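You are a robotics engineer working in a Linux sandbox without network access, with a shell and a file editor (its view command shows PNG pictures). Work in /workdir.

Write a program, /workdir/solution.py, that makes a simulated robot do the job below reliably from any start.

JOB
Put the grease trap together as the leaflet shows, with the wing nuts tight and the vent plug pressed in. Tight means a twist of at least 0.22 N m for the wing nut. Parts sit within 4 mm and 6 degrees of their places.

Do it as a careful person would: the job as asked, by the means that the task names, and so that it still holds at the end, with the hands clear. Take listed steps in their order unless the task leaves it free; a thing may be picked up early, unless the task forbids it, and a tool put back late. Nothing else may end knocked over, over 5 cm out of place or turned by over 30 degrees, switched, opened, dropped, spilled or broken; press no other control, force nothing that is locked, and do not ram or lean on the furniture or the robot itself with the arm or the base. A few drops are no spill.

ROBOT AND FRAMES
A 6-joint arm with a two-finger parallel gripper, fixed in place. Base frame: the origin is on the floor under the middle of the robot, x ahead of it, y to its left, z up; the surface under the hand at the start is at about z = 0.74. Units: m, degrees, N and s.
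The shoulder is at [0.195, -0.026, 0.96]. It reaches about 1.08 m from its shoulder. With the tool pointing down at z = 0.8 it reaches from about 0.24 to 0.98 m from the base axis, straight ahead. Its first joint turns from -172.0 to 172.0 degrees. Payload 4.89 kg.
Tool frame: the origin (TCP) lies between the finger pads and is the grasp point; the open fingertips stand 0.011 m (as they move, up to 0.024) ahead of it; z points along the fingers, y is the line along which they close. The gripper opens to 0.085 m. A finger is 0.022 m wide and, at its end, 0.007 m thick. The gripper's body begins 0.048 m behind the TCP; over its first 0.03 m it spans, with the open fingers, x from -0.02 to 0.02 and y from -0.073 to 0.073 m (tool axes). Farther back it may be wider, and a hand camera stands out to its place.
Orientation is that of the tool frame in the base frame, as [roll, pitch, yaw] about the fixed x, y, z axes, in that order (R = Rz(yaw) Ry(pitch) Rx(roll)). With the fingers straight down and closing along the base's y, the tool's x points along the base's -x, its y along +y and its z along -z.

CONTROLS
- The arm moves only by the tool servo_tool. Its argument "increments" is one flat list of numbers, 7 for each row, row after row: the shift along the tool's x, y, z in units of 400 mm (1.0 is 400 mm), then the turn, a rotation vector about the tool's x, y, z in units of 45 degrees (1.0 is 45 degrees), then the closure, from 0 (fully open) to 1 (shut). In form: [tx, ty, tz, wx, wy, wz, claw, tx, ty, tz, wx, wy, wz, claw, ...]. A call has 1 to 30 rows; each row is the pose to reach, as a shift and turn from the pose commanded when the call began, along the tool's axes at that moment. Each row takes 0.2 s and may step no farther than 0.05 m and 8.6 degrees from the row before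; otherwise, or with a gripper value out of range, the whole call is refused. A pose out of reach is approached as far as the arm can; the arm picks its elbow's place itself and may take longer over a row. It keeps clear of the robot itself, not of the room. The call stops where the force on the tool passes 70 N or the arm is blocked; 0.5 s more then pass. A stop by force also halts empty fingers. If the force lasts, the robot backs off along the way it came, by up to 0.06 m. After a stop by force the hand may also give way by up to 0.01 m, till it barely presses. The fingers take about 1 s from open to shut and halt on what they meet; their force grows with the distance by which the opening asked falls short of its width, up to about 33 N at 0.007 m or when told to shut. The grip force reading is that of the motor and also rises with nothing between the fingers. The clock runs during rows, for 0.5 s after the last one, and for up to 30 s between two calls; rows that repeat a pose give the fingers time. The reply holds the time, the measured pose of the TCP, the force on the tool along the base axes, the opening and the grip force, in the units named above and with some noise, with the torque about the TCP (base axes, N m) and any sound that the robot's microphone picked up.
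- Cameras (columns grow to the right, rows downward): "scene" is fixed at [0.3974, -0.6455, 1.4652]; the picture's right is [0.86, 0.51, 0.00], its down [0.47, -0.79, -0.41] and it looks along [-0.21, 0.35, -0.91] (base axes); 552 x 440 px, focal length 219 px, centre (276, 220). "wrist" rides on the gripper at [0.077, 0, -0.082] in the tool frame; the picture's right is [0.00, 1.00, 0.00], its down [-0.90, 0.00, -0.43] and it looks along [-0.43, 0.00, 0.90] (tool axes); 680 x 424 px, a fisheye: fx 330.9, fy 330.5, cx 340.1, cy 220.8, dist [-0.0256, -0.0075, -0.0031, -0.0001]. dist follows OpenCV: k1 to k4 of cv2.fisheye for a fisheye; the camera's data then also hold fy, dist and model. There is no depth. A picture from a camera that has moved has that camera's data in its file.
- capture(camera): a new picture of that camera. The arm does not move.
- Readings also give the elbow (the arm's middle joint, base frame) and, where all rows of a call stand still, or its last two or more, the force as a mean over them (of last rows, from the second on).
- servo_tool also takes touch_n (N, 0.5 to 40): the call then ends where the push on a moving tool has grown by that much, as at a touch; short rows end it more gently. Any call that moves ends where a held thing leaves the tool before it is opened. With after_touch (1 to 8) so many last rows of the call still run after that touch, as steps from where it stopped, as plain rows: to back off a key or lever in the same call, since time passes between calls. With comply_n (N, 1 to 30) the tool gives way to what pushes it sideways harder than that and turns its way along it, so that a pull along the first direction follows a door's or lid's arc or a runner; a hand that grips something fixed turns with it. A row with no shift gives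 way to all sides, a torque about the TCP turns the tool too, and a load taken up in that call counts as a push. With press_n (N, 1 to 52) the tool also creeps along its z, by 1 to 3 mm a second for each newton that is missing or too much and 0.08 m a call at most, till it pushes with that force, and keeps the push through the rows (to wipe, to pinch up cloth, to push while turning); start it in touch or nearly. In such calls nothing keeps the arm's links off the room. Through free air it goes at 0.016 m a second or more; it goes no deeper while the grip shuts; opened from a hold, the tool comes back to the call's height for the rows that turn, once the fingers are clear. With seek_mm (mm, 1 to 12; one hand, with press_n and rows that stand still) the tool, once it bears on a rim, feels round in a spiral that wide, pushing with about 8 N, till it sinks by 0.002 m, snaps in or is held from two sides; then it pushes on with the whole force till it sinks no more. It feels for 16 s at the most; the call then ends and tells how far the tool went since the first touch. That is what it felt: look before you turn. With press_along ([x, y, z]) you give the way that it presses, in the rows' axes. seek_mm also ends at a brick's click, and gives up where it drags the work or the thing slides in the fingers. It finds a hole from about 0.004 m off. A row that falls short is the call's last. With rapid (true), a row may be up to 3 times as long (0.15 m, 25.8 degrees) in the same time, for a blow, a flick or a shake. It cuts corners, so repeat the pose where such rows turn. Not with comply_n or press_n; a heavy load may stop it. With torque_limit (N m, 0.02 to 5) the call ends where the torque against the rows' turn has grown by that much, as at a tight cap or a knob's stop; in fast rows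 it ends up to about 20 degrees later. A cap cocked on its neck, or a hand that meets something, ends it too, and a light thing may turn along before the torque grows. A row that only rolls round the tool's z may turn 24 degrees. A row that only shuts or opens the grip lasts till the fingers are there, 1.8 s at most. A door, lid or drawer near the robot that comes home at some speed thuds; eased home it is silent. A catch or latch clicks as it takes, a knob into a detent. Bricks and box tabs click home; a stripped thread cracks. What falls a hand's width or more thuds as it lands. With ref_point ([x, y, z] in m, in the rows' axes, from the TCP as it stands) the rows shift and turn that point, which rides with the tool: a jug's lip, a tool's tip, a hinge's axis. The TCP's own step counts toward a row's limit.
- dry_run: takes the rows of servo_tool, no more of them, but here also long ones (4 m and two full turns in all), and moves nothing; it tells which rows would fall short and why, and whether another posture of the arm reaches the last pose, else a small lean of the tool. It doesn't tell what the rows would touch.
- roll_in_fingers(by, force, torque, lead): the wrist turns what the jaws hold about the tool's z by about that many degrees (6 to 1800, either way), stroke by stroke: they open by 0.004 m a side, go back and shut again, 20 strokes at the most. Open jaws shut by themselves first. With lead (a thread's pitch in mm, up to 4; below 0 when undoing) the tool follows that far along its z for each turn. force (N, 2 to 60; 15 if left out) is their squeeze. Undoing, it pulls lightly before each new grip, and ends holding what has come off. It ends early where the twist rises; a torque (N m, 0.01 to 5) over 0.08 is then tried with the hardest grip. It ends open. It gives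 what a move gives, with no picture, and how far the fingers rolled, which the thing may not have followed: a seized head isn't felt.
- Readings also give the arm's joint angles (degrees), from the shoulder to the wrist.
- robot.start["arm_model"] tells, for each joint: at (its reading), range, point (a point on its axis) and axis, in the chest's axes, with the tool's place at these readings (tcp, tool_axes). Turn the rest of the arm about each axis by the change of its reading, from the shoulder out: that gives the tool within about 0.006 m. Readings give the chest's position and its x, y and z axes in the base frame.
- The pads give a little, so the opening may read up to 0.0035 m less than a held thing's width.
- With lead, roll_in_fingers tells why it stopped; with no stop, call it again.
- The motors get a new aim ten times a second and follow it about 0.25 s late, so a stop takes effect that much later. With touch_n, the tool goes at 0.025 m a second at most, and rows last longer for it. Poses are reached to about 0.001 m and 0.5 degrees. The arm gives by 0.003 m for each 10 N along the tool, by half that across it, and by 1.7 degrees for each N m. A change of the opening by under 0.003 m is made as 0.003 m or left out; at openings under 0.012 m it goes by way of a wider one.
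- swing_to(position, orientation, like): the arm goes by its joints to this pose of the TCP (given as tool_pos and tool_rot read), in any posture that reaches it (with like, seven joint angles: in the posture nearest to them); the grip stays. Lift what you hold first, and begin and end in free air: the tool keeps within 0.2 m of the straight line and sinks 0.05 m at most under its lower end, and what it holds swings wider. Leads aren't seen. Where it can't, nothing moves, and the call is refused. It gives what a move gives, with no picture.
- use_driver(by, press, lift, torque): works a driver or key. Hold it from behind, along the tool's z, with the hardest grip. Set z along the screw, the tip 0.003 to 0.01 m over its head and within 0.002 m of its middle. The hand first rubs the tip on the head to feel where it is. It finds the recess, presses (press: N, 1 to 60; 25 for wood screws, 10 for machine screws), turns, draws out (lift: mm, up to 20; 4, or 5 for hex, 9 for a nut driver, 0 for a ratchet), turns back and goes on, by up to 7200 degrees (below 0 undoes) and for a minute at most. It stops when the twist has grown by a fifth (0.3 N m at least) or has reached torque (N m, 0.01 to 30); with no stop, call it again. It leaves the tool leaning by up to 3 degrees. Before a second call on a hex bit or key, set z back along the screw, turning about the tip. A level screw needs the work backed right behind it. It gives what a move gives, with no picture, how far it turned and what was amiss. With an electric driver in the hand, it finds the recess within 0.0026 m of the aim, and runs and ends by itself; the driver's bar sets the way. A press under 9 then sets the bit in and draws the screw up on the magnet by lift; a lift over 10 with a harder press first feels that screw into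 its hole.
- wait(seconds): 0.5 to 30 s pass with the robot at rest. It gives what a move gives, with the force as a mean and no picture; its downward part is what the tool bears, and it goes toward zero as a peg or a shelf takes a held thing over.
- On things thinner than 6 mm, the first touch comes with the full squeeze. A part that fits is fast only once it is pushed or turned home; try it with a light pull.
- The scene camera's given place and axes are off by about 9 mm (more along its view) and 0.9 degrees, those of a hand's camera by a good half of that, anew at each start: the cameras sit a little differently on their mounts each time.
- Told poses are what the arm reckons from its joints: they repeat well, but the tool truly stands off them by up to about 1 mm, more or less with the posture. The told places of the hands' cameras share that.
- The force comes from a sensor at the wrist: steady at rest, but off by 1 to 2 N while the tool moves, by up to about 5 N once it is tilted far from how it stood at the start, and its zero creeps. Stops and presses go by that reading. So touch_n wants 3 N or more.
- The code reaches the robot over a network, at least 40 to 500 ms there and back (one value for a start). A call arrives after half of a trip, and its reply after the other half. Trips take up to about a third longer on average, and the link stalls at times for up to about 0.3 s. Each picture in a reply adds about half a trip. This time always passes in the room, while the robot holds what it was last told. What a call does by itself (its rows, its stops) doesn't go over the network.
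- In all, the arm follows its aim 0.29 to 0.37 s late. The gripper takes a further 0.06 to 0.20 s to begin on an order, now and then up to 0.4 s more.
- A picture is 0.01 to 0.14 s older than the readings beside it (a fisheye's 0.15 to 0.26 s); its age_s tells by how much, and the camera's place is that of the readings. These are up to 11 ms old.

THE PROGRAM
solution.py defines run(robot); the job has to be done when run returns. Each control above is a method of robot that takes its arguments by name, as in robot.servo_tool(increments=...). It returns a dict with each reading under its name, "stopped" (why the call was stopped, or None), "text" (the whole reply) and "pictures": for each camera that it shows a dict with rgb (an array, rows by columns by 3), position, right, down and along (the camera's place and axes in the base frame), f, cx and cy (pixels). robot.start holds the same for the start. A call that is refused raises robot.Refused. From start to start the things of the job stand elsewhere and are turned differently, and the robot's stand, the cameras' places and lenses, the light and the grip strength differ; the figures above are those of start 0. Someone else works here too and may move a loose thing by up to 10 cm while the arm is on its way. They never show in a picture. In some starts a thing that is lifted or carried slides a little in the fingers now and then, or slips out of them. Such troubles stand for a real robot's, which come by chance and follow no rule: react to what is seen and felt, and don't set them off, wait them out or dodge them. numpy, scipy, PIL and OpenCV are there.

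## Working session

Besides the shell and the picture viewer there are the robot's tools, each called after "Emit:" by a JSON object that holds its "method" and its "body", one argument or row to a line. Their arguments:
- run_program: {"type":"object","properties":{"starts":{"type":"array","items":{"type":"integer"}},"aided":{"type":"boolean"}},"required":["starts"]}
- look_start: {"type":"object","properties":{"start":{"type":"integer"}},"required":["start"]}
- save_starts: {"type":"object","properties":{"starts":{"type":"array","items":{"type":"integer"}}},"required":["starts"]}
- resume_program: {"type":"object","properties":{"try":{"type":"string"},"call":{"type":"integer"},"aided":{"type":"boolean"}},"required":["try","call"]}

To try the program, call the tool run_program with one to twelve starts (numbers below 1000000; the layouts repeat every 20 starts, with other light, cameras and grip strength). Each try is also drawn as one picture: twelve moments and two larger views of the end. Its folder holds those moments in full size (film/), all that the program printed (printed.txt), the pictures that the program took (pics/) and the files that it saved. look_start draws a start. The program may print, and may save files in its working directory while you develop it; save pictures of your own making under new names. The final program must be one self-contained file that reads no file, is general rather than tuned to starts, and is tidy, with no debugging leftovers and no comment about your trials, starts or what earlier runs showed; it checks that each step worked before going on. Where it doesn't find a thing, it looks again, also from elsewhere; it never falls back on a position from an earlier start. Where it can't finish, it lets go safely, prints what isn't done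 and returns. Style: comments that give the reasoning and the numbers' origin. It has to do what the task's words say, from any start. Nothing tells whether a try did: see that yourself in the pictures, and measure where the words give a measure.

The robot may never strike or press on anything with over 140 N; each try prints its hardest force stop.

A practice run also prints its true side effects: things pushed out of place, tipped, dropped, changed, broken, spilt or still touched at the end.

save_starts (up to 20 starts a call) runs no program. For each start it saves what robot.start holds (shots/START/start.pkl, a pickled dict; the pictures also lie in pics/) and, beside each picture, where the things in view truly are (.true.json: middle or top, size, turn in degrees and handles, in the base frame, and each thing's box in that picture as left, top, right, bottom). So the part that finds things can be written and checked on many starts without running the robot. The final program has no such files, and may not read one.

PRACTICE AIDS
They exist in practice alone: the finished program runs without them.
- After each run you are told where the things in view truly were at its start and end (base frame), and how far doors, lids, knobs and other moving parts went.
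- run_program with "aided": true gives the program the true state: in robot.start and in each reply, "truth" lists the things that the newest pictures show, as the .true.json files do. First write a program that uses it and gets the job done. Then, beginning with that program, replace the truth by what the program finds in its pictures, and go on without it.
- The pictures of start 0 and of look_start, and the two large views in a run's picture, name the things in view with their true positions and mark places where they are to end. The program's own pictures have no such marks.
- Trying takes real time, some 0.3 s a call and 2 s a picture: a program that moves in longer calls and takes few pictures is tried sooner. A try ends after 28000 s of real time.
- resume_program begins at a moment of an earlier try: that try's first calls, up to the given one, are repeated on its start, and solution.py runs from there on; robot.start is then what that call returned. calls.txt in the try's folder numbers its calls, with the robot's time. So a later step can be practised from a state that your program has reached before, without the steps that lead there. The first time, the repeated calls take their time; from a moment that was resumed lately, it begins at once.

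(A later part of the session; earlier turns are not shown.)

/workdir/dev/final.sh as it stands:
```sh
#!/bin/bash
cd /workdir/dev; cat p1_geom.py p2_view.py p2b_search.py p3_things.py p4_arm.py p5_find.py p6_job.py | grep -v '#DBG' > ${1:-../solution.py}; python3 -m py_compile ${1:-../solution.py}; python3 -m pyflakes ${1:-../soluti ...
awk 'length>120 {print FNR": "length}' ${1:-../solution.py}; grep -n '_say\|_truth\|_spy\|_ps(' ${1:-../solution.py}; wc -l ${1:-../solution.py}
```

```bash
sed -n 820,1290p /tmp/final.py
```

```text
        return self.send(self.path([goal], step, goal.at_height(self.aim.p[2])), touch_n=TOUCH) is not None

    def lower(self, to, step=3 * MM):
        return self.descend(self.aim.at_height(to), step)

    def press(self, force, rows=8, **options):
        self.send([self.aim] * rows, press_n=force, press_along=[float(v) for v in -UP @ self.aim.R], **options)

    def grip(self, opening):
        self.send([self.aim] * 2, [1 - opening / FULL_OPENING] * 2)

    def settle(self, goal, point=(0, 0, 0)):
        """Goes to the goal and trims the command till a point that rides with the tool is where the
        goal puts it. The joints stick a little, so misses under 0.6 mm can't be trimmed away."""
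        self.move(goal)
        for _ in range(2):
            miss, twist = goal(point) - self.pose(point), spin_of(goal.R @ self.pose.R.T)
            askew = np.linalg.norm(twist) > np.radians(0.5)
            if np.linalg.norm(miss[:2]) < 0.6 * MM and not askew:
                break
            R = spin(0.6 * twist * askew) @ self.aim.R
            self.move(Pose(self.aim(point) + 0.7 * miss - R @ point, R))

    def look(self, camera="wrist"):
        return self.view(self.robot.capture(camera=camera), camera)

    def view(self, reply, camera):
        picture = reply["pictures"][camera]
        if camera != "wrist":
            return View(picture)
        self.pose = View(picture).told * self.lens.inverse()      # the tool may have crept since its last reading
        return View(picture, self.mount, self.pose, self.opening)


# ----------------------------------------------------------------------------------------------
# Finding things
# ----------------------------------------------------------------------------------------------

ROUGH, FINE = (8, 5, 3, 2), (4, 3, 2)      # search widths in pixels, round by round
CLEAR = 0.93                               # at this height the empty hand passes over the finished trap
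MOVED = 0.13                               # how far around its last place a thing is looked for first
SIDES = (0.03, 0.3), (0.03, -0.3), (-0.15, 0.12), (-0.15, -0.12), (0.1, 0)      # of the tank: ahead and to the left


def apart(a, b):
    return np.linalg.norm(a.p[:2] - b.p[:2])


def best_of(fits):
    return max(fits, key=lambda fit: fit.support, default=None)


def cheapest(ways):
    """Of tuples that begin with a cost, the one with the least."""
    return min(ways, key=lambda way: way[0])


def facing(views, pose, mark, lead=0.45):
    """The pose or its half turn, whichever shows the mark with that much more support; None if neither does."""
    poses = pose, pose.turned(180)
    a, b = (fit_edges(views, mark, p, (1.5, 1.5, 1.5, 0, 0, 0), (3, 2)).support for p in poses)
    return poses[int(b > a)] if abs(a - b) > lead else None


def matches(views, shapes, middle, span, most=4, floors=(TRAY,)):
    """The poses within span of middle in which the views show a part in one of its shapes, on one
    of the floors, best first."""
    # The contour of what lies on its side isn't level, so two views may blur it where each alone doesn't.
    searches = [(shape, views) for shape in shapes]
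    if len(views) > 1:
        searches += [(shape, [view]) for shape in shapes[1:] for view in views[:2]]
    fits = []
    for (shape, seen), floor in product(searches, floors):
        level = floor - TRAY + shape.level
        for pose in candidates(seen, shape, np.r_[middle[:2], level], span, most):
            # A baffle's cue is a mere line, which its window or holes may draw aside, so it needs the wider search.
            fit = fit_edges(views, shape, pose, shape.leeway, ROUGH if shape in BAFFLES else FINE)
            # From above, the pipes differ only by 30 mm of height.
            if abs(fit.pose.p[2] - level) < 15 * MM and (shape is shapes[0] or (fit.pose * shape.inside).tilt > TIPPED):
                fits.append((fit, shape))
    found = []
    for fit, shape in sorted(fits, key=lambda pair: -pair[0].support):
        pose = fit.pose * shape.inside
        if shapes[0] is BASKET and pose.tilt > TIPPED and fit.support > shape.doubt:
            pose = mouth_first(views, pose)
        if fit.support > shape.doubt and fit.count > 20 and all(apart(pose, other) > 20 * MM for other in found):
            found.append(pose)
    return found


def mouth_first(views, pose):
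    """A lying basket has the same outline either way round, but by its mouth its side has no holes."""
    band = np.array([(x, 28, z) for z in range(-13, -2) for x in range(-22, 23)]) * MM

    def roughness(end):
        return sum(view.sample(view.channel("grey"), end(band)).reshape(11, -1).std(1).mean() for view in views)

    return min(pose, pose * Pose(-UP * BASKET.height, turn(y=180)), key=roughness)


def baffle_in_hand(view, part, guess, standing=False):
    """A held baffle shows edge-on, as a strip down the picture from the near bottom corner to the far top one.
    Their rows tell its slide and its swing. If a finger hides the far one, it is taken to hang straight.
    One that stands on the tray can only be off along its length."""
    corners = np.array([(-53.5, 0, -95), (53.5, 0, 0), (-53.5, 0, 0)]) * MM
    columns, rows = view.project(view.tool(guess(corners))).astype(int).T
    band = view.channel(part.paint)[:, columns.min() - 30:columns.max() + 31]
    strip = band[:, 22:-22].max(1) - np.median(band, 1)
    middle = rows[2] + 40      # on the top edge, ahead of the fingers
    shown = strip > 0.22 * np.median(strip[middle - 20:middle + 20])
    first = middle - np.argmin(shown[middle::-1])
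    last = np.flatnonzero(shown[:rows[1] + 12]).max(initial=0)
    slope, ends = np.gradient(strip), []
    for row, sign in (first, 1), (last, -1):
        near = np.arange(max(row - 4, 0), min(row + 5, len(strip)))
        ends.append(np.average(near, weights=np.maximum(sign * slope[near], 1e-6) ** 2))
    seen = np.array([abs(first - rows[0]) < 45, rows[1] - last < 35 and not standing])

    def moved(x):
        return guess * (Pose([x[0] * MM, 0, 0]) if standing else Pose([0, 0, -x[0] * MM], turn(y=x[1])))

    def misses(x):
        return np.r_[(view.project(view.tool(moved(x)(corners[:2])))[:, 1] - ends) * seen, 0.01 * x[0], 0.5 * x[1]]

    return moved(least_squares(misses, [0.0, 0.0], bounds=(-25, 25)).x)


def patch(view, paint, middle, span):
    """The largest patch of the paint within span of middle, as the points, 1 mm apart, at which
    its sight lines cross that level. A paint is far more saturated than its glow on the bench."""
    steps = np.arange(-span, span, MM)
    grid = middle + np.stack(np.meshgrid(steps, steps, [0.0]), -1).reshape(-1, 3)
    painted = view.sample(view.channel(paint) - 0.3 * view.balanced().max(2), grid) > 4
    labels = cv2.connectedComponents(painted.reshape(len(steps), -1).astype(np.uint8))[1].ravel()
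    return grid[painted & (labels == np.bincount(labels[painted], minlength=1).argmax())]


def dropped_baffle(views, part, near):
    """The pose of a baffle that lies anyhow, or None. Its shadow, as cast from each camera on the level
    of near, has to span its patch of paint in most directions: it may be part hidden, or mirrored in steel."""
    angles = np.radians(np.arange(0, 360, 15))
    directions = np.array([np.cos(angles), np.sin(angles), 0 * angles]) / MM
    patches = [(view.camera.p, patch(view, part.paint, near, 0.17)) for view in views]
    spans = [(eye, (points @ directions).max(0)) for eye, points in patches if len(points) > 200]
    if len(spans) < 3:
        return None

    def placed(x):
        return Pose(near + x[:3] * 0.05, spin(x[3:6])) * Pose(UP * part.height / 2)

    def misses(x):      # the last unknown: by how many mm the blur shrinks a patch all round
        corners, over = placed(x)(part.corners), []
        for eye, span in spans:
            shadow = eye + (corners - eye) * (near[2] - eye[2]) / (corners[:, 2:] - eye[2])
            over += [*(shadow @ directions).max(0) - span - x[6]]
        return np.r_[over, 2 * x[6]]

    def filled(pose):
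        """How far its gaps would be filled with paint, in the views that face it."""
        slants = [abs(unit(view.camera.p - pose.p) @ pose.R[:, 1]) for view in views]
        points = pose(np.vstack([part.gaps, part.gaps * [1, 1, 0] - UP * 10 * MM]))
        levels = [view.sample(view.channel(part.paint), points)
                  for view, slant in zip(views, slants) if slant > 0.7 * max(slants)]
        return max(np.mean(level[:len(part.gaps)] > 0.7 * np.percentile(level, 80) + 2) for level in levels)

    ways = []
    for yaw, lean, swing in product(range(0, 180, 45), (-50, 0, 50), range(0, 180, 45)):
        fit = least_squares(misses, np.r_[0, 0, 0, spin_of(turn(x=lean, z=yaw) @ turn(y=swing)), 0], max_nfev=10)
        fit = least_squares(misses, fit.x, max_nfev=25, loss="cauchy", f_scale=1.5)
        # The outline is the same upside down and much the same on its side; only the gaps tell these apart.
        for pose in placed(fit.x), placed(fit.x) * Pose(-UP * part.height, turn(y=180)):
            ways.append((np.sqrt(2 * fit.cost / len(fit.fun)) + 2 * filled(pose), pose))
    fit = fit_edges(views, part, cheapest(ways)[1], (5, 5, 5, 4, 4, 4), FINE)
    return fit.pose if fit.support > 0.4 else None


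def gaskets_in(view, middle):
    """The tank as a single view of an uncorrected camera may show it. That leaves its height in doubt,
    and the rim's other edges fit nearly as well at other heights, so each height keeps its fit."""
    fits = [fit_edges([view], TANK, pose, (10, 10, 15, 0, 0, 3), ROUGH) for rise in (-18, -9, 0, 9, 18)
            for pose in candidates([view], TANK, np.r_[middle[:2], TANK_TOP + rise * MM], MOVED, 1)]
    return [fit for i, fit in enumerate(fits) if all(abs(fit.pose.p[2] - other.pose.p[2]) > MM for other in fits[:i])]


class Bench:
    """Knows where the tank and the loose parts are, and looks for them."""

    def __init__(self, arm):
        self.arm = arm
        self.tank = None
        self.landmark = TANK, Pose()      # what the tank is followed by, and where that is in its frame
        self.fitted = []                  # (part, seat) of what is in the tank
        self.places = {}                  # part: where loose ones were last seen
        self.spare = None                 # a spot on which a part may be set down
        self.sides = cycle(product([(0, 90), (-40, 50)], SIDES))

    def look_from(self, hand):
        with suppress(Stopped):      # then the picture is taken from as near as the arm got
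            self.arm.travel(hand, CLEAR, FULL_OPENING)
        return self.arm.look()

    def look_at(self, target, distance, yaw, pitch):
        return self.look_from(viewpoint(target, distance, yaw, pitch))

    def heading(self):
        return np.degrees(np.arctan2(*(self.tank.p - SHOULDER)[1::-1]))

    def outward(self, yaw):
        """The yaw or its opposite, whichever keeps the hand camera on the robot's side."""
        return self.heading() + wrap(yaw - self.heading(), 180)

    def beside(self, ahead, left):
        return self.tank.p + turn(z=self.heading()) @ [ahead, left, 0]

    def from_above(self):
        return viewpoint(self.beside(0.06, 0), 0.36, self.heading(), -15)

    def look_over(self, ahead, left, across):
        """A view of the bench at a place relative to the tank. The fingers hide the picture's far part,
        so the camera aims 80 mm beyond the middle of what it is to show."""
        yaw = self.heading() + across
        return self.look_at(self.beside(ahead, left) + turn(z=yaw) @ [0.08, 0, -0.07], 0.42, yaw, -5)

    def find_tank(self):
        """Looks in the latest pictures, then all round from higher up, and confirms each sighting from
        above. The hand only turns on the spot for that, since nothing is known yet about the walls.
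        A tray or the leaflet may fit the gasket fairly well too, so doubtful sightings wait till the end."""
        arm, ahead = self.arm, np.array([0.4, 0, TANK_TOP])      # 0.8 m around this point covers the arm's reach
        views, sightings = [arm.view(arm.robot.start, camera) for camera in ("scene", "wrist")], []
        for angle in (0, 80, 160, -80, -160, None):
            fits = [fit_edges([view], TANK, pose, (10, 10, 15, 0, 0, 3), (3, 2, 2))
                    for view in views for pose in candidates([view], TANK, ahead, 0.8, 2)]
            sightings += [fit for fit in fits if fit.count > 140]      # most of the gasket has to be in view
            while (fit := best_of(sightings)) and fit.support > (0.6 if angle is None else 0.87):
                sightings = [other for other in sightings if apart(other.pose, fit.pose) > 30 * MM]
                self.tank = fit.pose.at_height(TANK_TOP)
                view = self.look_from(self.from_above())
                fit = best_of(gaskets_in(view, self.tank.p))
                if fit and fit.support > 0.75:
                    self.tank = fit.pose.at_height(TANK_TOP)
                    return view
            if angle is not None:
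                high = Pose([*arm.aim.p[:2], 1.15], hand_rotation(posture(arm.aim)[1] - angle, 10))
                views = [self.look_from(high), arm.look("scene")]
        raise Trouble("the tank wasn't found")

    def calibrate(self, near, views):
        """Corrects the hand camera's mount on the tank: views from opposite sides, near and far, only agree
        on the gasket's place once the mount is right. Returns the tank's pose, or None if they never do."""
        mount = self.arm.mount

        def doubt(pair):      # the two near views share the mount's error, so they must show the same height
            a, b = pair
            return abs(a.pose.p[2] - b.pose.p[2]) / 0.05 - a.support - b.support

        for a, b in sorted(product(*(gaskets_in(view, self.tank.p) for view in near)), key=doubt)[:4]:
            # The mount's error shifts the two opposite views oppositely, so their mean is a good first guess.
            tank = a.pose.shifted((b.pose.p - a.pose.p) / 2).at_height(TANK_TOP)
            mount[:] = [*(tank.p - a.pose.p) @ near[0].told.R, 0, 0, 0]
            for seen in near, views:
                fit = fit_edges(seen, TANK, tank, (10, 10, 0.1, 0, 0, 3), (8, 6, 4, 3, 2), calibrate=True)
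                tank = fit.pose.at_height(TANK_TOP)
            if fit.support > 0.9:
                return tank
        return None

    def survey(self):
        """Takes an overview, with two near views of the tank from opposite sides, and notes where everything is."""
        self.arm.swing_off_mast()
        for _ in range(3):
            self.arm.mount[:] = 0
            views = [self.find_tank(), self.look_over(0.03, 0.3, 0), self.look_over(0.03, 0.3, 90)]
            yaw = self.outward(self.tank.yaw) + 90
            near = [self.look_at(self.tank.p, 0.2, yaw + half, -22) for half in (0, 180)]
            views += near + [self.look_over(0.03, -0.3, -90), self.look_over(0.03, -0.3, 0)]
            tank = self.calibrate(near, views)
            self.tank = tank and facing(near, tank, CUP_RING, 0.12)
            if self.tank:
                return self.note_places(views)
        raise Trouble("the tank couldn't be measured")

    def note_places(self, views):
        parts = [part for part, _ in STEPS]
        for part in dict(STEPS):
            poses = matches(views, [part], self.tank.p, 0.62, 12 if part is NUT else 4)
            self.places[part] = [pose for pose in poses if not self.over_tank(pose.p)][:parts.count(part)]
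        # The basket goes in early and leaves a level spot on its tray, with room all round.
        self.spare = self.place_of(BASKET).at_height(TRAY).p

    def follow_tank(self, view, overview):
        """Brings the tank's pose up to date; says whether the view left no doubt. From near by, a tank
        that was pushed along its length still fits its long edges and one that wasn't may seem to fit
        elsewhere, so only an overview may tell a new place."""
        thing, offset = self.landmark
        expected = self.tank * offset
        fit = fit_edges([view], thing, expected, (2, 2, 0, 0, 0, 0.5), FINE)
        other = best_of(fit_edges([view], thing, pose, (6, 6, 0, 0, 0, 3), FINE)
                        for pose in candidates([view], thing, expected.p, MOVED, 2))
        better = other and other.count > 50 and other.support > max(fit.support + 0.08, 0.7)
        if better and apart(other.pose, fit.pose) > 2 * MM:
            if not overview:
                return False
            fit = other
        elif fit.count < 40 or fit.support < 0.5:
            return False
        elif overview and apart(fit.pose, expected) < 3 * MM:      # less than a view from so far can be off
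            return True
        pose = upright(fit.pose.p, expected.yaw + wrap(fit.pose.yaw - expected.yaw, 180))
        self.tank = pose * offset.inverse()
        return True

    def closed(self):
        return LID in dict(self.fitted)

    def over_tank(self, point, margin=0.0):
        return gap(point[None], self.tank, TANK.corners + UP) < margin

    def under_flange(self, point):
        """Whether fingers at the point would be there, in part. What lies in the tank lies higher."""
        return point[2] < TANK_TOP - 45 * MM and self.over_tank(point, 25 * MM)

    def look_for(self, place, distance, yaw):
        """A slanting view of a loose part. Its sight line passes the level of the tank's rim 50 mm to
        the side; if the rim is there, the camera looks straight down or, failing that, from elsewhere."""
        ways = [(yaw, 0, 0.05), (yaw, -25, 0)] + [(yaw + k, 0, 0.05) for k in sorted(range(-150, 181, 30), key=abs)]
        free = [way for way in ways if not self.over_tank(place.p - turn(z=way[0]) @ [way[2], 0, 0], 0.02)]
        return self.look_at(place.p, distance, *(free if free and place.p[2] < TANK_TOP else ways)[0][:2])

    def loose(self, views, part, middle, span):
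        """Where such a part stands or lies beside the tank or else on its lid, best match first."""
        shapes, beside = [part, *part.fallen], [view.behind(tank=(self.tank, HULL)) for view in views]
        found = [pose for pose in matches(beside, shapes, middle, span)
                 if any(view.shows(pose.p[None], 0)[0] for view in beside)]
        if found or not self.closed():
            return found
        taken = [self.tank * seat for other, seat in self.fitted if other is part]
        return [pose for pose in matches(views, shapes, middle, span, 8, [ON_LID + MM])
                if self.over_tank(pose.p) and all(apart(pose, seat) > 15 * MM for seat in taken)]

    def in_tank(self, part, place):
        """Where a part that was lost at the place lies in the open tank, if it does. It may rest on anything
        from the flange down to a ring. Only near views tell it from the many edges there."""
        if self.closed() or not part.fallen or not self.over_tank(place.p, 60 * MM):
            return None
        middle = self.tank([np.clip(self.tank.inverse()(place.p)[0], -0.1, 0.1), 0, 0])
        views = [self.look_at(middle, 0.23, self.heading() + k, -10) for k in (-110, 0, 110)]
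        shapes = [part, *part.fallen, *(Fallen(part, tilt) for tilt in (45, 65, 110))]
        self.places[part] = [pose for pose in matches(views, shapes, middle, 0.16, 4, TANK_TOP - np.arange(4) * 12 * MM)
                             if self.over_tank(pose.p, 20 * MM) and pose.tilt > TIPPED][:1]
        return next(iter(self.places[part]), None)

    def sight(self, views, part, place):
        """Looks for the part that was at the place, and notes where it is now. None if it doesn't show."""
        self.forget(part, place)
        found = self.loose(views, part, place.p, MOVED)
        if part is LID:
            found = [pose for pose in (facing(views, pose, VENT) for pose in found) if pose]
        if not found:
            return None
        place = min(found, key=lambda pose: apart(pose, place)) if part is NUT else found[0]
        self.forget(part, place)
        self.places[part].insert(0, place)
        return place

    def place_of(self, part):
        """Where such a part was last seen. If nowhere, the bench is searched side by side, each
        from two directions, and then once more from two others. A search goes on where the last one
        ended, so that something that merely looks like the part can't hold it up."""
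        for _ in range(2 * len(SIDES)):
            if not self.places[part]:
                turns, (ahead, left) = next(self.sides)
                views = [self.look_over(ahead, left, across * np.copysign(1, left)) for across in turns]
                self.places[part] = self.loose(views, part, self.beside(ahead, left), 0.3)[:1]
        if not self.places[part]:
            raise Missing(f"no {part.name} was found")
        return self.places[part][0]

    def find_dropped(self, part):
        """Finds a baffle that lies anyhow: its paint in an overview, then its pose from four sides."""
        lost = (self.places[part] or [self.tank])[0].p - self.tank.p
        for across, (ahead, left) in product((0, 40), [(lost @ turn(z=self.heading()))[:2], *SIDES]):
            view = self.look_over(ahead, left, across)
            points = patch(view, part.paint, self.beside(ahead, left) - 0.03 * UP, 0.3)
            if len(points) > 800:      # mm2: a tenth of its face, and more than its picture on the leaflet
                near = points.mean(0)
                views = [self.look_at(near, 0.3, self.heading() + across / 2 + k, -3) for k in (-130, -50, 30, 110)]
                if pose := dropped_baffle(views, part, near):
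                    self.places[part] = [pose]
                    return pose
        raise Missing(f"the {part.name} was lost")

    def forget(self, part, pose):
        self.places[part] = [place for place in self.places[part] if apart(place, pose) > 20 * MM]

    def obstacles(self, near, but=None):
        """The tank and the parts within 0.2 m of near, as (pose, corners), less what is at the place but."""
        things = [(part, self.tank * seat) for part, seat in self.fitted]
        things += [(part, pose) for part, poses in self.places.items() for pose in poses
                   if but is None or apart(pose, but) > 12 * MM]
        things = [(part, pose) for part, pose in things if gap(near[None], pose, part.corners) < 0.2]
        return [(pose, solid) for thing, pose in [(TANK, self.tank), *things] for solid in thing.solids]


# ----------------------------------------------------------------------------------------------
# The job
# ----------------------------------------------------------------------------------------------

CARRY = 0.905      # the height of a carried part's foot: 15 mm over the lid's handle on the tank
LEANING = 1.0      # the height at which a hand that leans far over passes everything with its camera
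TIGHT = 0.32       # N m: half as much again as is asked, for the thread's friction and the sensor's error
ASKEW = 26 * MM    # the opening that takes a baffle's edge at 45 degrees, with 4 mm to spare at each finger
TRIES = 8


def room(hand, points, obstacles):
    """The least gap from the hand, given by its points, and the wrist to the obstacles."""
    points, joints = hand(points), wrist_joints(hand)[0]
    gaps = [min(gap(points, *obstacle), gap(joints, *obstacle) - WRIST_GIRTH) for obstacle in obstacles]
    return min(*gaps, joints[:, 2].min() - WRIST_GIRTH - TRAY)


def awkward(hand, points, obstacles, wrist=0):
    """A cost for working at this pose: for lack of room or reach, and for the last joint's way from wrist."""
    stretch, heading, angle = posture(hand.raised(0.03))
    free = room(hand, points, obstacles) / MM
    # The leaflet and the wall stand behind the kit. So the camera is best kept on the robot's
    # side, and the hand shouldn't lean outward by more than 20 degrees.
    camera_out, _, fingers_out = turn(z=heading)[:, 0] @ hand.R
    # The weights make a millimetre short of what is needed outweigh any mere liking.
    return (0.3 * max(0, 15 - free) + 3 * max(0, 5 - free)
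            + 3 * max(0, camera_out) + 100 * max(0, -fingers_out - 0.35)
            + 10 * max(0, stretch - STRETCH) / MM + 100 * (heading < MAST_HEADING and stretch < MAST_STRETCH)
            + 0.02 * abs(angle - wrist) + 20 * max(0, abs(angle) - WRIST_RANGE + 4))


def upright_pitch(lay):
    """The hand's pitch at which a part that lies so in the tool frame stands upright."""
    return np.degrees(np.arctan2(-lay.R[0, 2], -lay.R[2, 2]))


def rolled(start, degrees, sink=0.0, rate=24):
    """Rows that roll the tool about its z, which tightens for positive degrees, and sink it along z."""
    count = int(np.ceil(abs(degrees) / rate))
    return [start * Pose([0, 0, sink * k / count], turn(z=degrees * k / count)) for k in range(1, count + 1)]


class Job:
    def __init__(self, robot):
        self.arm = Arm(robot)
        self.bench = Bench(self.arm)
        self.part = None           # what is in the hand
        self.held = None           # its pose in the tool frame
        self.bias = None           # from its pose as the hand camera shows it to the true one
        self.match = 0.0           # the support of its fit in the hand when it was gripped
        self.origin = None         # where it was taken from
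        self.turned = 0.0          # how far the latest nut has been turned
        self.barred = []           # poses at which the fingers met something other than their part

    def cost(self, hand, points, obstacles):
        """How awkward a grip at this pose is. The trays' rims, pegs and clips are only known by touch."""
        alike = [other for other in self.barred
                 if apart(hand, other) < 20 * MM and np.linalg.norm(spin_of(hand.R @ other.R.T)) < np.radians(25)]
        return awkward(hand, points, obstacles) + 30 * len(alike)

    def plan(self, part, pose, seat):
        """The least awkward way to take the part and put it in: its pose and its seat, each turned
        to suit the hand, and the grasp. The hand leans only where reach or room call for it."""
        points, seat_pose = hand_points(part.opening), self.bench.tank * seat
        loose, fixed = self.bench.obstacles(pose.p, but=pose), self.bench.obstacles(seat_pose.p)
        ways = []
        for pitch in 0, 10, -10, -20, -30:
```

```bash
sed -n 1290,1790p /tmp/final.py
```

```text
        for pitch in 0, 10, -10, -20, -30:
            # In the tank there is room for the fingers only along the seat's y. A nut may go on
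            # any way round, best with the wrist wound back for a long first turn.
            step, wrist = (30, -150) if part is NUT else (180, 0)
            grasp = part.grasp(pitch)
            put = {j: awkward(seat_pose.turned(j) * grasp, points, fixed, wrist) for j in range(0, 360, step)}
            for k in range(0, 360, part.period or 15):
                j = k if part is LID else min(put, key=put.get)
                cost = self.cost(pose.turned(k) * grasp, points, loose) + put[j] + 0.3 * abs(pitch)
                ways.append((cost, pose.turned(k), grasp, seat.turned(j)))
        return cheapest(ways)[1:]

    def hover(self, part, pose, seat):
        """Brings the open fingers to 15 mm over the part; returns the plan."""
        pose, grasp, seat = self.plan(part, pose, seat)
        self.arm.travel((pose * grasp).raised(part.top - part.grip_z + 22 * MM), CLEAR, part.opening)
        return pose, grasp, seat

    def approach(self, part, seat):
        """Brings the open fingers over the part. It is measured from two views at right angles, the
        second from just over it; they agree only if it hasn't been moved in between."""
        arm, bench = self.arm, self.bench
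        for attempt in range(TRIES):
            place = bench.place_of(part)
            pose, grasp, _ = self.plan(part, upright(place.p, place.yaw), seat)
            far = bench.look_for(place, 1.07 - place.p[2], bench.outward(pose.yaw + 90))
            seen = bench.sight([far], part, place)
            if attempt or not seen or self.lies_badly(part, seen, seat):      # one view may mistake how it lies
                side = bench.look_for(seen or place, 1.02 - place.p[2], bench.outward(pose.yaw))
                seen = bench.sight([far, side], part, seen or place)
                if seen and self.lies_badly(part, seen, seat):
                    self.set_aside(part, seen)
                    continue
            if not seen:
                if lying := bench.in_tank(part, place):
                    self.set_aside(part, lying)
                continue
            pose, grasp, turned_seat = self.hover(part, seen, seat)
            near = arm.look()
            pose = fit_edges([far, near], part, pose, part.leeway, ROUGH).pose
            if part is LID:      # its long edges would fit anywhere along them, so it is known by its vent
                agrees = facing([near], pose, VENT)
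            else:
                agrees = fit_edges([near], part, pose, (0,) * 6, (2,)).support > 0.8 * part.doubt
            if agrees:
                return pose, grasp, turned_seat
        raise Trouble(f"the {part.name} couldn't be made out from near by")

    def lies_badly(self, part, place, seat):
        """Whether the part has tipped over, or is a small one that leaves the hand no room for its proper grip."""
        if part.long or place.tilt > TIPPED:
            return place.tilt > TIPPED
        pose, grasp, _ = self.plan(part, place, seat)
        free = room(pose * grasp, hand_points(part.opening), self.bench.obstacles(pose.p, but=pose))
        return free < 4 * MM or self.by_a_rim(part, place)

    def by_a_rim(self, part, place):
        """Whether it is a standing nut at whose hub the fingers were barred. Only a nut is as low as a tray's rim."""
        return (part is NUT and place.tilt < TIPPED and apart(place, Pose(self.bench.spare)) > 30 * MM
                and any(apart(place, hand) < 20 * MM for hand in self.barred))

    def stances(self, pose, point, width, floor, yaws):
        """The ways to grip the part at the pose by that width at the point, as (cost, yaw, pitch, hand), best first."""
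        points, obstacles = hand_points(width + 16 * MM), self.bench.obstacles(point, but=pose)
        # The fingertips fit under the tank's flange.
        bulk = points[points[:, 2] < -10 * MM] if self.bench.under_flange(point) else points
        found = []
        for yaw, pitch in product(yaws, range(-60, 61, 10)):
            hand = pinch(point, width, yaw, pitch)
            lift = max(0, floor + 3 * MM - hand(points)[:, 2].min())      # the fingers grow as they shut
            cost = self.cost(hand.raised(lift), bulk, obstacles) + 0.1 * (lift / MM) ** 2 + 0.1 * abs(pitch)
            found.append((cost, yaw, pitch, hand.raised(lift)))
        return sorted(found, key=lambda way: way[0])

    def plan_aside(self, part, pose):
        """The least awkward way to take a part that lies badly and to set it on the spare spot: the
        hand's pose for the first, its rotation for the second, and the width between the fingers. To stand
        a part up, the hand leans one way and then the other. With no room for that, the part is first laid
        down in a better direction, and a small one may be fetched there by any side."""
        spare, fallen, width = self.bench.spare, pose.tilt > TIPPED, 2 * part.size
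        floor = np.clip(pose(part.corners)[:, 2].min(), TABLE, TRAY)
        if pose.p[2] > TANK_TOP - 45 * MM and self.bench.over_tank(pose.p):
            floor = ON_LID if self.bench.closed() else BAFFLE_TOPS
        if self.by_a_rim(part, pose):      # its wings stand at least 5 mm over the rim, so one is pinched flat
            width, floor = WING_THICKNESS, max(floor, TRAY_RIM - 2 * MM)
            takes = [way for x in (-13, 13) for way in
                     self.stances(pose, pose(np.array([x, 0, 9]) * MM), width, floor, pose.yaw + np.array([0, 180]))]
        else:
            yaws = pose.yaw + np.arange(90, 450, 180 if fallen else 15)
            takes = self.stances(pose, pose(UP * part.grip_z), width, floor, yaws)
        puts = self.stances(pose, spare + UP * (part.height + part.grip_z), width, TRAY, range(0, 360, 30))
        best_yaw = next(yaw for _, yaw, pitch, _ in puts if pitch == -50)
        ways = []
        for cost, _, _, hand in takes:
            stands = upright_pitch(hand.inverse() * pose)
            ways += [(cost + more + 15 * ((stands - lean) / part.tipping()) ** 4, hand, down.R)
                     for more, _, lean, down in puts]
            if fallen and abs(stands - 90) < 35:
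                ways.append((cost + 60 + 0.1 * abs(stands - 90), hand, hand_rotation(best_yaw, stands - 90)))
        if not part.long and width > WING_THICKNESS and apart(pose, Pose(spare)) > 30 * MM:
            middle = pose(UP * (part.top - part.height) / 2)
            cost, _, pitch, hand = self.stances(pose, middle, width, floor, range(0, 360, 15))[0]
            ways.append((cost + 80, hand, hand_rotation(best_yaw, pitch)))
        return *cheapest(ways)[1:], width

    def set_aside(self, part, pose):
        """Takes the part as it lies and sets it down on the spare spot, to be taken anew from there."""
        arm, bench = self.arm, self.bench
        hand, R, width = self.plan_aside(part, pose)
        opening = width + 16 * MM
        # To get under the flange, the leaning hand comes down farther back, and leaves that way.
        entry = hand.shifted(-hand.R[:, 2] * [60 * MM, 60 * MM, 0] * bench.under_flange(pose.p)).raised(30 * MM)
        arm.travel(entry.at_height(LEANING), LEANING, opening)
        if arm.descend(entry):
            self.barred.append(hand)
            raise Trouble(f"the hand has no room over the {part.name}")
        self.shut_on(part, hand, opening, 10 * MM)      # it may lie between the tray's clips
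        bench.forget(part, pose)
        held = arm.pose.inverse() * pose
        corners = Pose(R=R)(held(part.corners))
        down = Pose(bench.spare - [*corners.mean(0)[:2], corners[:, 2].min()], R)
        bench.places[part].insert(0, down * held)
        arm.move(arm.aim.at_height(entry.p[2]), entry, step=5 * MM)
        arm.travel(down.at_height(LEANING), LEANING)
        arm.descend(down.raised(-5 * MM))
        arm.grip(opening)
        arm.move(arm.aim.at_height(LEANING))

    def shut_on(self, part, hand, opening, short):
        """From over the part: down to the hand's pose, or at most short of it, and shut."""
        arm = self.arm
        arm.move(hand.at_height(arm.aim.p[2]))
        if arm.descend(hand):
            self.barred.append(hand)
            if arm.pose.p[2] > hand.p[2] + short:
                raise Trouble(f"the fingers met something on the way down to the {part.name}")
        arm.grip(0)
        if arm.opening < 1.5 * MM:      # half of the thinnest thing that is gripped
            arm.grip(opening)
            raise Trouble(f"the fingers missed the {part.name}")

    def holding(self, part):
        """The pads give, so the opening reads up to 3.5 mm short of the width."""
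        return max(0.5 * part.width, part.width - 4 * MM) < self.arm.opening < part.width + 2 * MM

    def check_hold(self):
        if not self.holding(self.part):
            raise Trouble(f"the {self.part.name} slipped out")

    def take(self, part, pose, grasp):
        arm = self.arm
        self.shut_on(part, pose * grasp, part.opening, 3 * MM)
        if not self.holding(part):
            self.barred.append(pose * grasp)
            arm.grip(part.opening)
            raise Trouble(f"the {part.name} sits badly between the fingers")
        self.part, self.turned = part, 0.0
        if not self.bench.over_tank(pose.p):
            self.origin = pose
        self.bench.forget(part, pose)
        self.lift(pose, arm.look())

    def lift(self, pose, view):
        """Notes how the part that was gripped at the pose lies in the hand, and draws it gently out of its holder."""
        arm = self.arm
        # The pads centre the part and square it up; only in their own plane does it stay as it lay.
        lay = arm.pose.inverse() * pose
        self.held = Pose(lay.p * [1, 0, 1], turn(y=upright_pitch(lay)) @ FINGERS_DOWN)
        self.match = 0.0
        self.bias = self.in_hand(view, self.held).inverse() * self.held
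        arm.move(arm.aim.raised(20 * MM), step=5 * MM)

    def plan_dropped(self, part, pose):
        """The least awkward grip on any edge of a baffle that lies anyhow. If it lies too flat for the hand,
        the fingers take it askew, and it swings into line with them as it is lifted. Returns the hand's
        pose, the way in to it, and the baffle's pose in the hand."""
        points, obstacles = hand_points(ASKEW), self.bench.obstacles(pose.p, but=pose)
        ways = []
        for half, quarters, share, pitch, skew in product(
                (0, 180), range(4), np.linspace(-1, 1, 5), range(-40, 41, 20), range(-45, 46, 15)):
            stood, corner = on_edge(quarters)
            foot, point = pose.turned(half) * stood.inverse(), (corner - 11 * MM) * [share, 0, 1]
            # Askew fingers stop a little short, so that the upper one stays off the plate.
            hand = foot * Pose(point, turn(x=skew)) * pinch(UP * abs(skew) / 15 * MM, part.width, 0, pitch)
            lean, solid = 180 - hand.tilt, np.linalg.norm(stood(part.gaps) - point, axis=1).min() > 5 * MM
            if lean > 60 or not solid or (low := hand(points)[:, 2].min()) < TRAY - 2 * MM:
                continue
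            if room(hand, points, obstacles) > MM:
                cost = self.cost(hand, points, obstacles) + 0.2 * lean + 0.5 * abs(skew) + 5 * (quarters > 0)
                cost += 0.5 * max(0, TRAY_RIM + 10 * MM - low) / MM      # a rim or a clip may be in the way
                grasp = pinch(point, part.width, 0, pitch)
                ways.append((cost, hand, foot.R @ turn(x=skew / 2) @ grasp.R[:, 2], grasp.inverse() * stood))
        if not ways or cheapest(ways)[0] > 200:      # by then it is out of reach or of the wrist's range
            raise Missing(f"the {part.name} lies where the fingers can't get at it")
        return cheapest(ways)[1:]

    def retrieve(self, part):
        """Takes a baffle that was dropped, or that sticks in the tank, by whichever edge is free."""
        arm = self.arm
        pose = self.bench.find_dropped(part)
        hand, way_in, held = self.plan_dropped(part, pose)
        entry = hand.shifted(-30 * MM * way_in)
        arm.travel(entry.at_height(max(LEANING, entry.p[2])), LEANING + 0.03, ASKEW)
        if not arm.descend(entry):
            arm.send(arm.path([hand], 3 * MM), touch_n=TOUCH)
        if np.linalg.norm(arm.pose.p - hand.p) < 7 * MM:
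            arm.grip(0)
            caught = arm.send(arm.path([arm.aim.raised(0.09)], 5 * MM), touch_n=20)
            if self.holding(part) and not caught:
                self.part, self.held, self.bench.places[part] = part, held, []
                self.origin = self.origin or upright([*pose.p[:2], part.level], pose.yaw)
                return
            arm.grip(ASKEW)
        self.barred.append(hand)
        arm.move(entry.at_height(max(entry.p[2], arm.aim.p[2])), step=5 * MM)
        raise Trouble(f"the fingers didn't get hold of the {part.name}")

    def stand(self, grasp):
        """Stands the held baffle on its tray, midway between two pairs of clips, on the edge that hangs lowest,
        and grips it anew with the grasp. It stays between the fingers all the while, so it can't fall over."""
        arm, points = self.arm, hand_points(self.part.opening)
        stood, _ = on_edge(round(upright_pitch(self.held) / 90))
        obstacles = self.bench.obstacles(self.origin.p)
        spots = [upright(self.origin([0, y * MM, 0]), self.origin.yaw + half).at_height(TRAY) * stood
                 for y in (30, -30) for half in (0, 180)]
        grasps = self.held.inverse(), grasp
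        spot = min(spots, key=lambda spot: sum(awkward(spot * either, points, obstacles) for either in grasps))
        hand = spot * self.held.inverse()
        arm.travel(hand.raised(50 * MM), CARRY + 0.16)
        arm.lower(hand.p[2] - 15 * MM)
        self.check_hold()
        arm.press(15)      # enough to turn it between the pads till its whole foot bears
        arm.grip(9 * MM)
        arm.move(spot * grasp, step=8 * MM)
        arm.grip(0)
        self.held = grasp.inverse()
        self.check_hold()
        return spot

    def regrip(self, grasp):
        """Gives the held baffle the grasp, however it hangs. One that hangs sideways or head down is
        first gripped aslant by a corner, which lets the hand stand it on its next edge."""
        while quarters := round(upright_pitch(self.held) / 90):
            (stood, corner), side = on_edge(quarters), np.sign(quarters)
            self.stand(stood.inverse() * pinch((corner - 11 * MM) * [side, 0, 1], self.part.width, 0, -48 * side))
        spot = self.stand(grasp)
        view = self.arm.look()
        self.lift(view.tool * baffle_in_hand(view, self.part, view.tool.inverse() * spot, standing=True), view)

    def in_hand(self, view, guess):
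        """The held part's pose in the tool frame, as the view shows it. Its weight draws it down between
        the pads, and it may swing there; in a short part that neither shows nor matters."""
        part = self.part
        if part in BAFFLES:
            return baffle_in_hand(view, part, guess)
        view = view.behind(fingers=(view.tool, finger_boxes(part.width + 4 * MM)))      # it sees in between the pads

        def fit_from(down, swing):
            pose = view.tool * guess * Pose([0, 0, -down], turn(y=swing))
            return fit_edges([view], Held(part), pose, (0, 0.5, 4, 0, 3 * part.long, 0), (6, 4, 3, 2))

        # The fit at the moment of gripping tells how well the model can match.
        fit = fit_from(0, 0)
        self.match = self.match or fit.support
        if fit.support < 0.8 * self.match:
            swings = (0, 4, -4, 8, -8) if part.long else (0,)
            slides = product(np.arange(0, part.top - part.grip_z + 7 * MM, 5 * MM), swings)
            other = best_of(fit_from(*slide) for slide in slides)
            fit = other if other.support > fit.support + 0.15 else fit
        return view.tool.inverse() * fit.pose if fit.support > 0.6 * self.match else guess

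    def tank_shows(self, view, overview):
        return self.bench.follow_tank(view.behind(part=(view.tool, [self.held(self.part.corners)])), overview)

    def carry(self, goal, clearance=0.0):
        """Takes the held part to over the goal."""
        hand = goal * self.held.inverse()
        hand = hand.raised(CARRY + clearance - goal(self.part.corners)[:, 2].min())
        self.arm.travel(hand, hand.p[2] - clearance)

    def line_up(self, seat):
        """Carries the part to over its seat, with a fresh look at both the tank and the part in the hand."""
        arm, bench, part = self.arm, self.bench, self.part
        for _ in range(TRIES):
            tank = bench.tank
            if part is LID:      # it hides what is under it, so the look is taken from beside the tank
                side = tank.R[:, 1] * np.sign(tank.R[:, 1] @ (SHOULDER - tank.p))
                self.carry((tank * seat).shifted(0.19 * side), 0.05)
            else:
                self.carry(tank * seat)
            view = arm.look()
            self.held = self.in_hand(view, self.held * self.bias.inverse()) * self.bias
            if not self.tank_shows(view, False):
                arm.travel(bench.from_above(), CLEAR)
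                if not self.tank_shows(arm.look(), True):
                    continue
            if apart(tank, bench.tank) < 3 * MM:
                return self.carry(bench.tank * seat)
        raise Trouble("the tank couldn't be made out")

    def put(self, seat):
        """Lowers the held part into its seat and lets go."""
        arm, part, gripped = self.arm, self.part, self.held
        self.line_up(seat)
        self.check_hold()
        slide = gripped.inverse() * self.held
        if part in BAFFLES and (abs(slide.p[2]) > 10 * MM or slide.tilt > 1):      # half of its hold is gone by then
            raise Trouble(f"the {part.name} has slid in the fingers")
        target = self.bench.tank * seat
        goal = target * self.held.inverse()
        entry = goal.raised(part.rim + 4 * MM - seat.p[2] + part.height)
        on_rim = arm.lower(entry.p[2], 0.02)
        # A baffle has 1.5 mm of play between the walls. Pushing on one that is caught at an end would
        # swing it in the fingers, so it is lifted and tried a little farther along instead.
        for nudge in [] if on_rim else [0, 2, -2, 4, -4] if part in BAFFLES else [0]:
            self.check_hold()
            arm.move(arm.aim.at_height(entry.p[2]))
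            arm.settle(entry.shifted(nudge * MM * target.R[:, 0]), self.held([0, 0, -part.height]))
            arm.lower(goal.p[2] - part.slack - 2 * MM)
            on_rim = arm.pose.p[2] > entry.p[2] - 12 * MM
            if not on_rim:
                break
        self.check_hold()
        if arm.pose.p[2] > goal.p[2] + part.slack and not (on_rim and part in BAFFLES):
            arm.press(part.push, seek_mm=5)
        # The plug's push is more than the pads hold, so they end anywhere along it; feel() has the last word.
        deepest = 20 * MM if part is PLUG else part.slack
        if not self.holding(part) or not -deepest < arm.pose.p[2] - goal.p[2] < part.slack:
            raise Trouble(f"the {part.name} didn't go into its place")
        arm.grip(part.opening)
        self.part = None

    def feel(self, part, seat):
        """Sets the fingertips on the part's top and pushes it home; returns how far it stands proud."""
        arm, opening = self.arm, max(0.0, part.width - 9 * MM)
        top = (self.bench.tank * seat).raised(part.top + finger_reach(opening)) * Pose(R=FINGERS_DOWN)
        above = top.at_height(max(top.p[2] + 15 * MM, arm.aim.p[2]))
        arm.travel(above, above.p[2], opening)
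        arm.lower(top.p[2] - 6 * MM, 2 * MM)
        if 1.5 * MM < arm.pose.p[2] - top.p[2] < 25 * MM:      # any higher, it hasn't entered its seat
            arm.press(part.push)
        proud = arm.pose.p[2] - top.p[2]
        arm.send(arm.path([above]))      # not run(): the robot may take the end of the push for a lost hold
        return proud

    def check_seat(self, part, seat):
        proud = self.feel(part, seat)
        if abs(proud) > 2.5 * MM:
            raise Astray(f"the {part.name} isn't seated", (self.bench.tank * seat).raised(proud) if proud > 0 else None)

    def check_lid(self, seat):
        """Checks the lid by sight. From now on it hides the gasket, and the tank is followed by it."""
        bench = self.bench
        for across in 90, 0, 45:
            view = bench.look_at(bench.tank.p, 0.24, bench.outward(bench.tank.yaw + across), -15)
            fit = fit_edges([view], LID, bench.tank * seat, (3, 3, 0, 0, 0, 1), ROUGH)
            lid = facing([view], fit.pose, VENT)
            if lid and abs(wrap(lid.yaw - bench.tank.yaw)) > 90:
                raise Astray("the lid's vent is at the wrong end", lid)
            if lid:
                bench.landmark = CLOSED_TANK, bench.tank.inverse() * lid
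                return
        raise Trouble("the lid couldn't be made out on the tank")

    def start_nut(self, seat):
        """Gives the nut that rests on its stud the first turn, under a light push so that the thread catches."""
        arm, hand = self.arm, self.bench.tank * seat * NUT.grasp()      # a new grip, upright and on the stud's axis
        arm.settle(hand.at_height(max(hand.p[2], arm.aim.p[2])))
        arm.lower(hand.p[2])
        arm.grip(0)
        if not self.holding(NUT):
            raise Astray("the wing nut isn't on its stud", None)
        arm.press(4, 5)
        self.turned = WRIST_RANGE - 3 - wrist_angle(arm.aim)
        arm.send(rolled(arm.aim, self.turned), press_n=4, torque_limit=0.15)
        arm.grip(WINGS)

    def screw_down(self, seat):
        """Runs the nut down to the lid, half a turn a stroke. The rows of a stroke only roll, since
        torque_limit watches the axis of their first turn, however slight that is."""
        arm = self.arm
        hand = self.bench.tank * seat * NUT.grasp()
        whole = 360 * THREAD / PITCH
        arm.move(Pose(hand.p, hand_rotation(hand_yaw(arm.aim.R))).at_height(arm.aim.p[2]))
        while self.turned < 1.5 * whole:
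            # The hand yields to the stud's sideways push, by 2/3 of the arm's give of 0.15 mm a newton.
            top = arm.aim.shifted(0.1 * MM * arm.force).at_height(hand.p[2] - THREAD * min(1, self.turned / whole))
            back = [arm.aim, top] + rolled(top, -180 * (wrist_angle(top) > 180 - WRIST_RANGE))
            sweep = WRIST_RANGE - 3 - wrist_angle(back[-1])
            forth = rolled(back[-1], sweep, PITCH * sweep / 360)
            claws = [1 - WINGS / FULL_OPENING] * (len(back) + 1) + [1] * (len(forth) + 3)
            bound = arm.send(back + back[-1:] * 2 + forth + forth[-1:] * 2, claws, torque_limit=0.12)
            self.turned += wrist_angle(arm.pose) - wrist_angle(back[-1])
            if bound:
                arm.grip(WINGS)
                if self.turned > 0.7 * whole:      # sooner than that, it can't be the lid
                    return
                break
            if not self.holding(NUT):
                raise Astray("the wing nut came off its stud", None)
        arm.grip(WINGS)
        raise Trouble("the wing nut doesn't run down its thread")

    def tighten(self):
        """Turns in small steps till the twist, read at rest, is enough. It rises by up to 0.025 N m a degree."""
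        arm = self.arm
        if wrist_angle(arm.aim) > 20:
            arm.run(rolled(arm.aim, -180))
        idle = arm.twist
        arm.grip(0)
        while (twist := abs(arm.twist - idle)) < TIGHT:
            if wrist_angle(arm.aim) > WRIST_RANGE - 10:
                raise Trouble("the wing nut doesn't get tight")
            rows = rolled(arm.aim, np.clip((TIGHT - twist) / 0.025, 2, 8), rate=6)
            arm.run(rows + rows[-1:] * 2)
        arm.grip(WINGS)

    def recover(self, seat):
        """After a trouble: straight up, with open fingers unless they hold their part. Says whether
        the part was lost right over its seat; else it is looked for where it fell."""
        arm, part = self.arm, self.part
        landed = False
        if part and not self.holding(part):
            pose = arm.pose * self.held
            landed = apart(pose, self.bench.tank * seat) < 10 * MM
            self.bench.places[part].insert(0, upright([*pose.p[:2], part.level], pose.yaw))
            self.part = None
            arm.grip(part.opening)
        elif not part and arm.claw == 1 and arm.opening > 1.5 * MM:
            arm.grip(min(FULL_OPENING, arm.opening + 15 * MM))
        arm.send(arm.path([arm.aim.at_height(max(arm.aim.p[2], LEANING))], 0.01))
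        return landed

    def install(self, part, seat):
        """One step of the leaflet. After a trouble it is taken up again from where the part then is."""
        placed, stuck, last = False, None, None
        if part in BAFFLES:      # each has its own clips
            self.origin = None
        for attempt in range(TRIES):
            try:
                if not placed:
                    if attempt and part in BAFFLES:
                        if not self.part:
                            self.retrieve(part)
                        _, grasp, turned_seat = self.plan(part, self.origin, seat)
                        self.regrip(grasp)
                    elif not self.part:
                        pose, grasp, turned_seat = self.hover(part, stuck, seat) if stuck else self.approach(part, seat)
                        stuck = None
                        self.take(part, pose, grasp)
                    self.put(turned_seat)
                    placed = True
                if part is NUT:
                    if not self.turned:
                        self.start_nut(turned_seat)
                    self.screw_down(turned_seat)
                    self.tighten()
                else:
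                    self.check_seat(part, turned_seat)
                if part is LID:
                    self.check_lid(seat)
                self.bench.fitted.append((part, seat))
                self.bench.forget(part, self.bench.tank * seat)
                return
            except Trouble as trouble:
                last = trouble
                if isinstance(trouble, Missing) and (attempt or part not in BAFFLES):
                    break
                if isinstance(trouble, Astray):
                    placed, stuck = False, trouble.pose
                placed |= self.recover(seat)
        raise last

    def finish(self):
        """Puts back what is still in the hand and leaves the hand open, well over the bench."""
        arm = self.arm
        if self.part:
            self.carry(self.origin)
            arm.lower((self.origin * self.held.inverse()).p[2] - 6 * MM)
            arm.grip(self.part.opening)
        arm.travel(arm.aim.at_height(max(arm.aim.p[2], 1.02)), 1.02, FULL_OPENING)


def run(robot):
    job = Job(robot)
    try:
        job.bench.survey()
        for part, seat in STEPS:
            job.install(part, seat)
        print("The grease trap is put together.")
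    except (Trouble, robot.Refused) as trouble:
        left = ", ".join(part.name for part, _ in STEPS[len(job.bench.fitted):])
        print(f"Stopped, as {trouble}. Not done: {left}.")
    try:
        job.finish()
    except (Trouble, robot.Refused) as trouble:
        print(f"The hand isn't clear, as {trouble}.")
```

```bash
cd /workdir/dev; ./final.sh; cp ../solution.py old/final_031.py
```

```text
1786 ../solution.py
```

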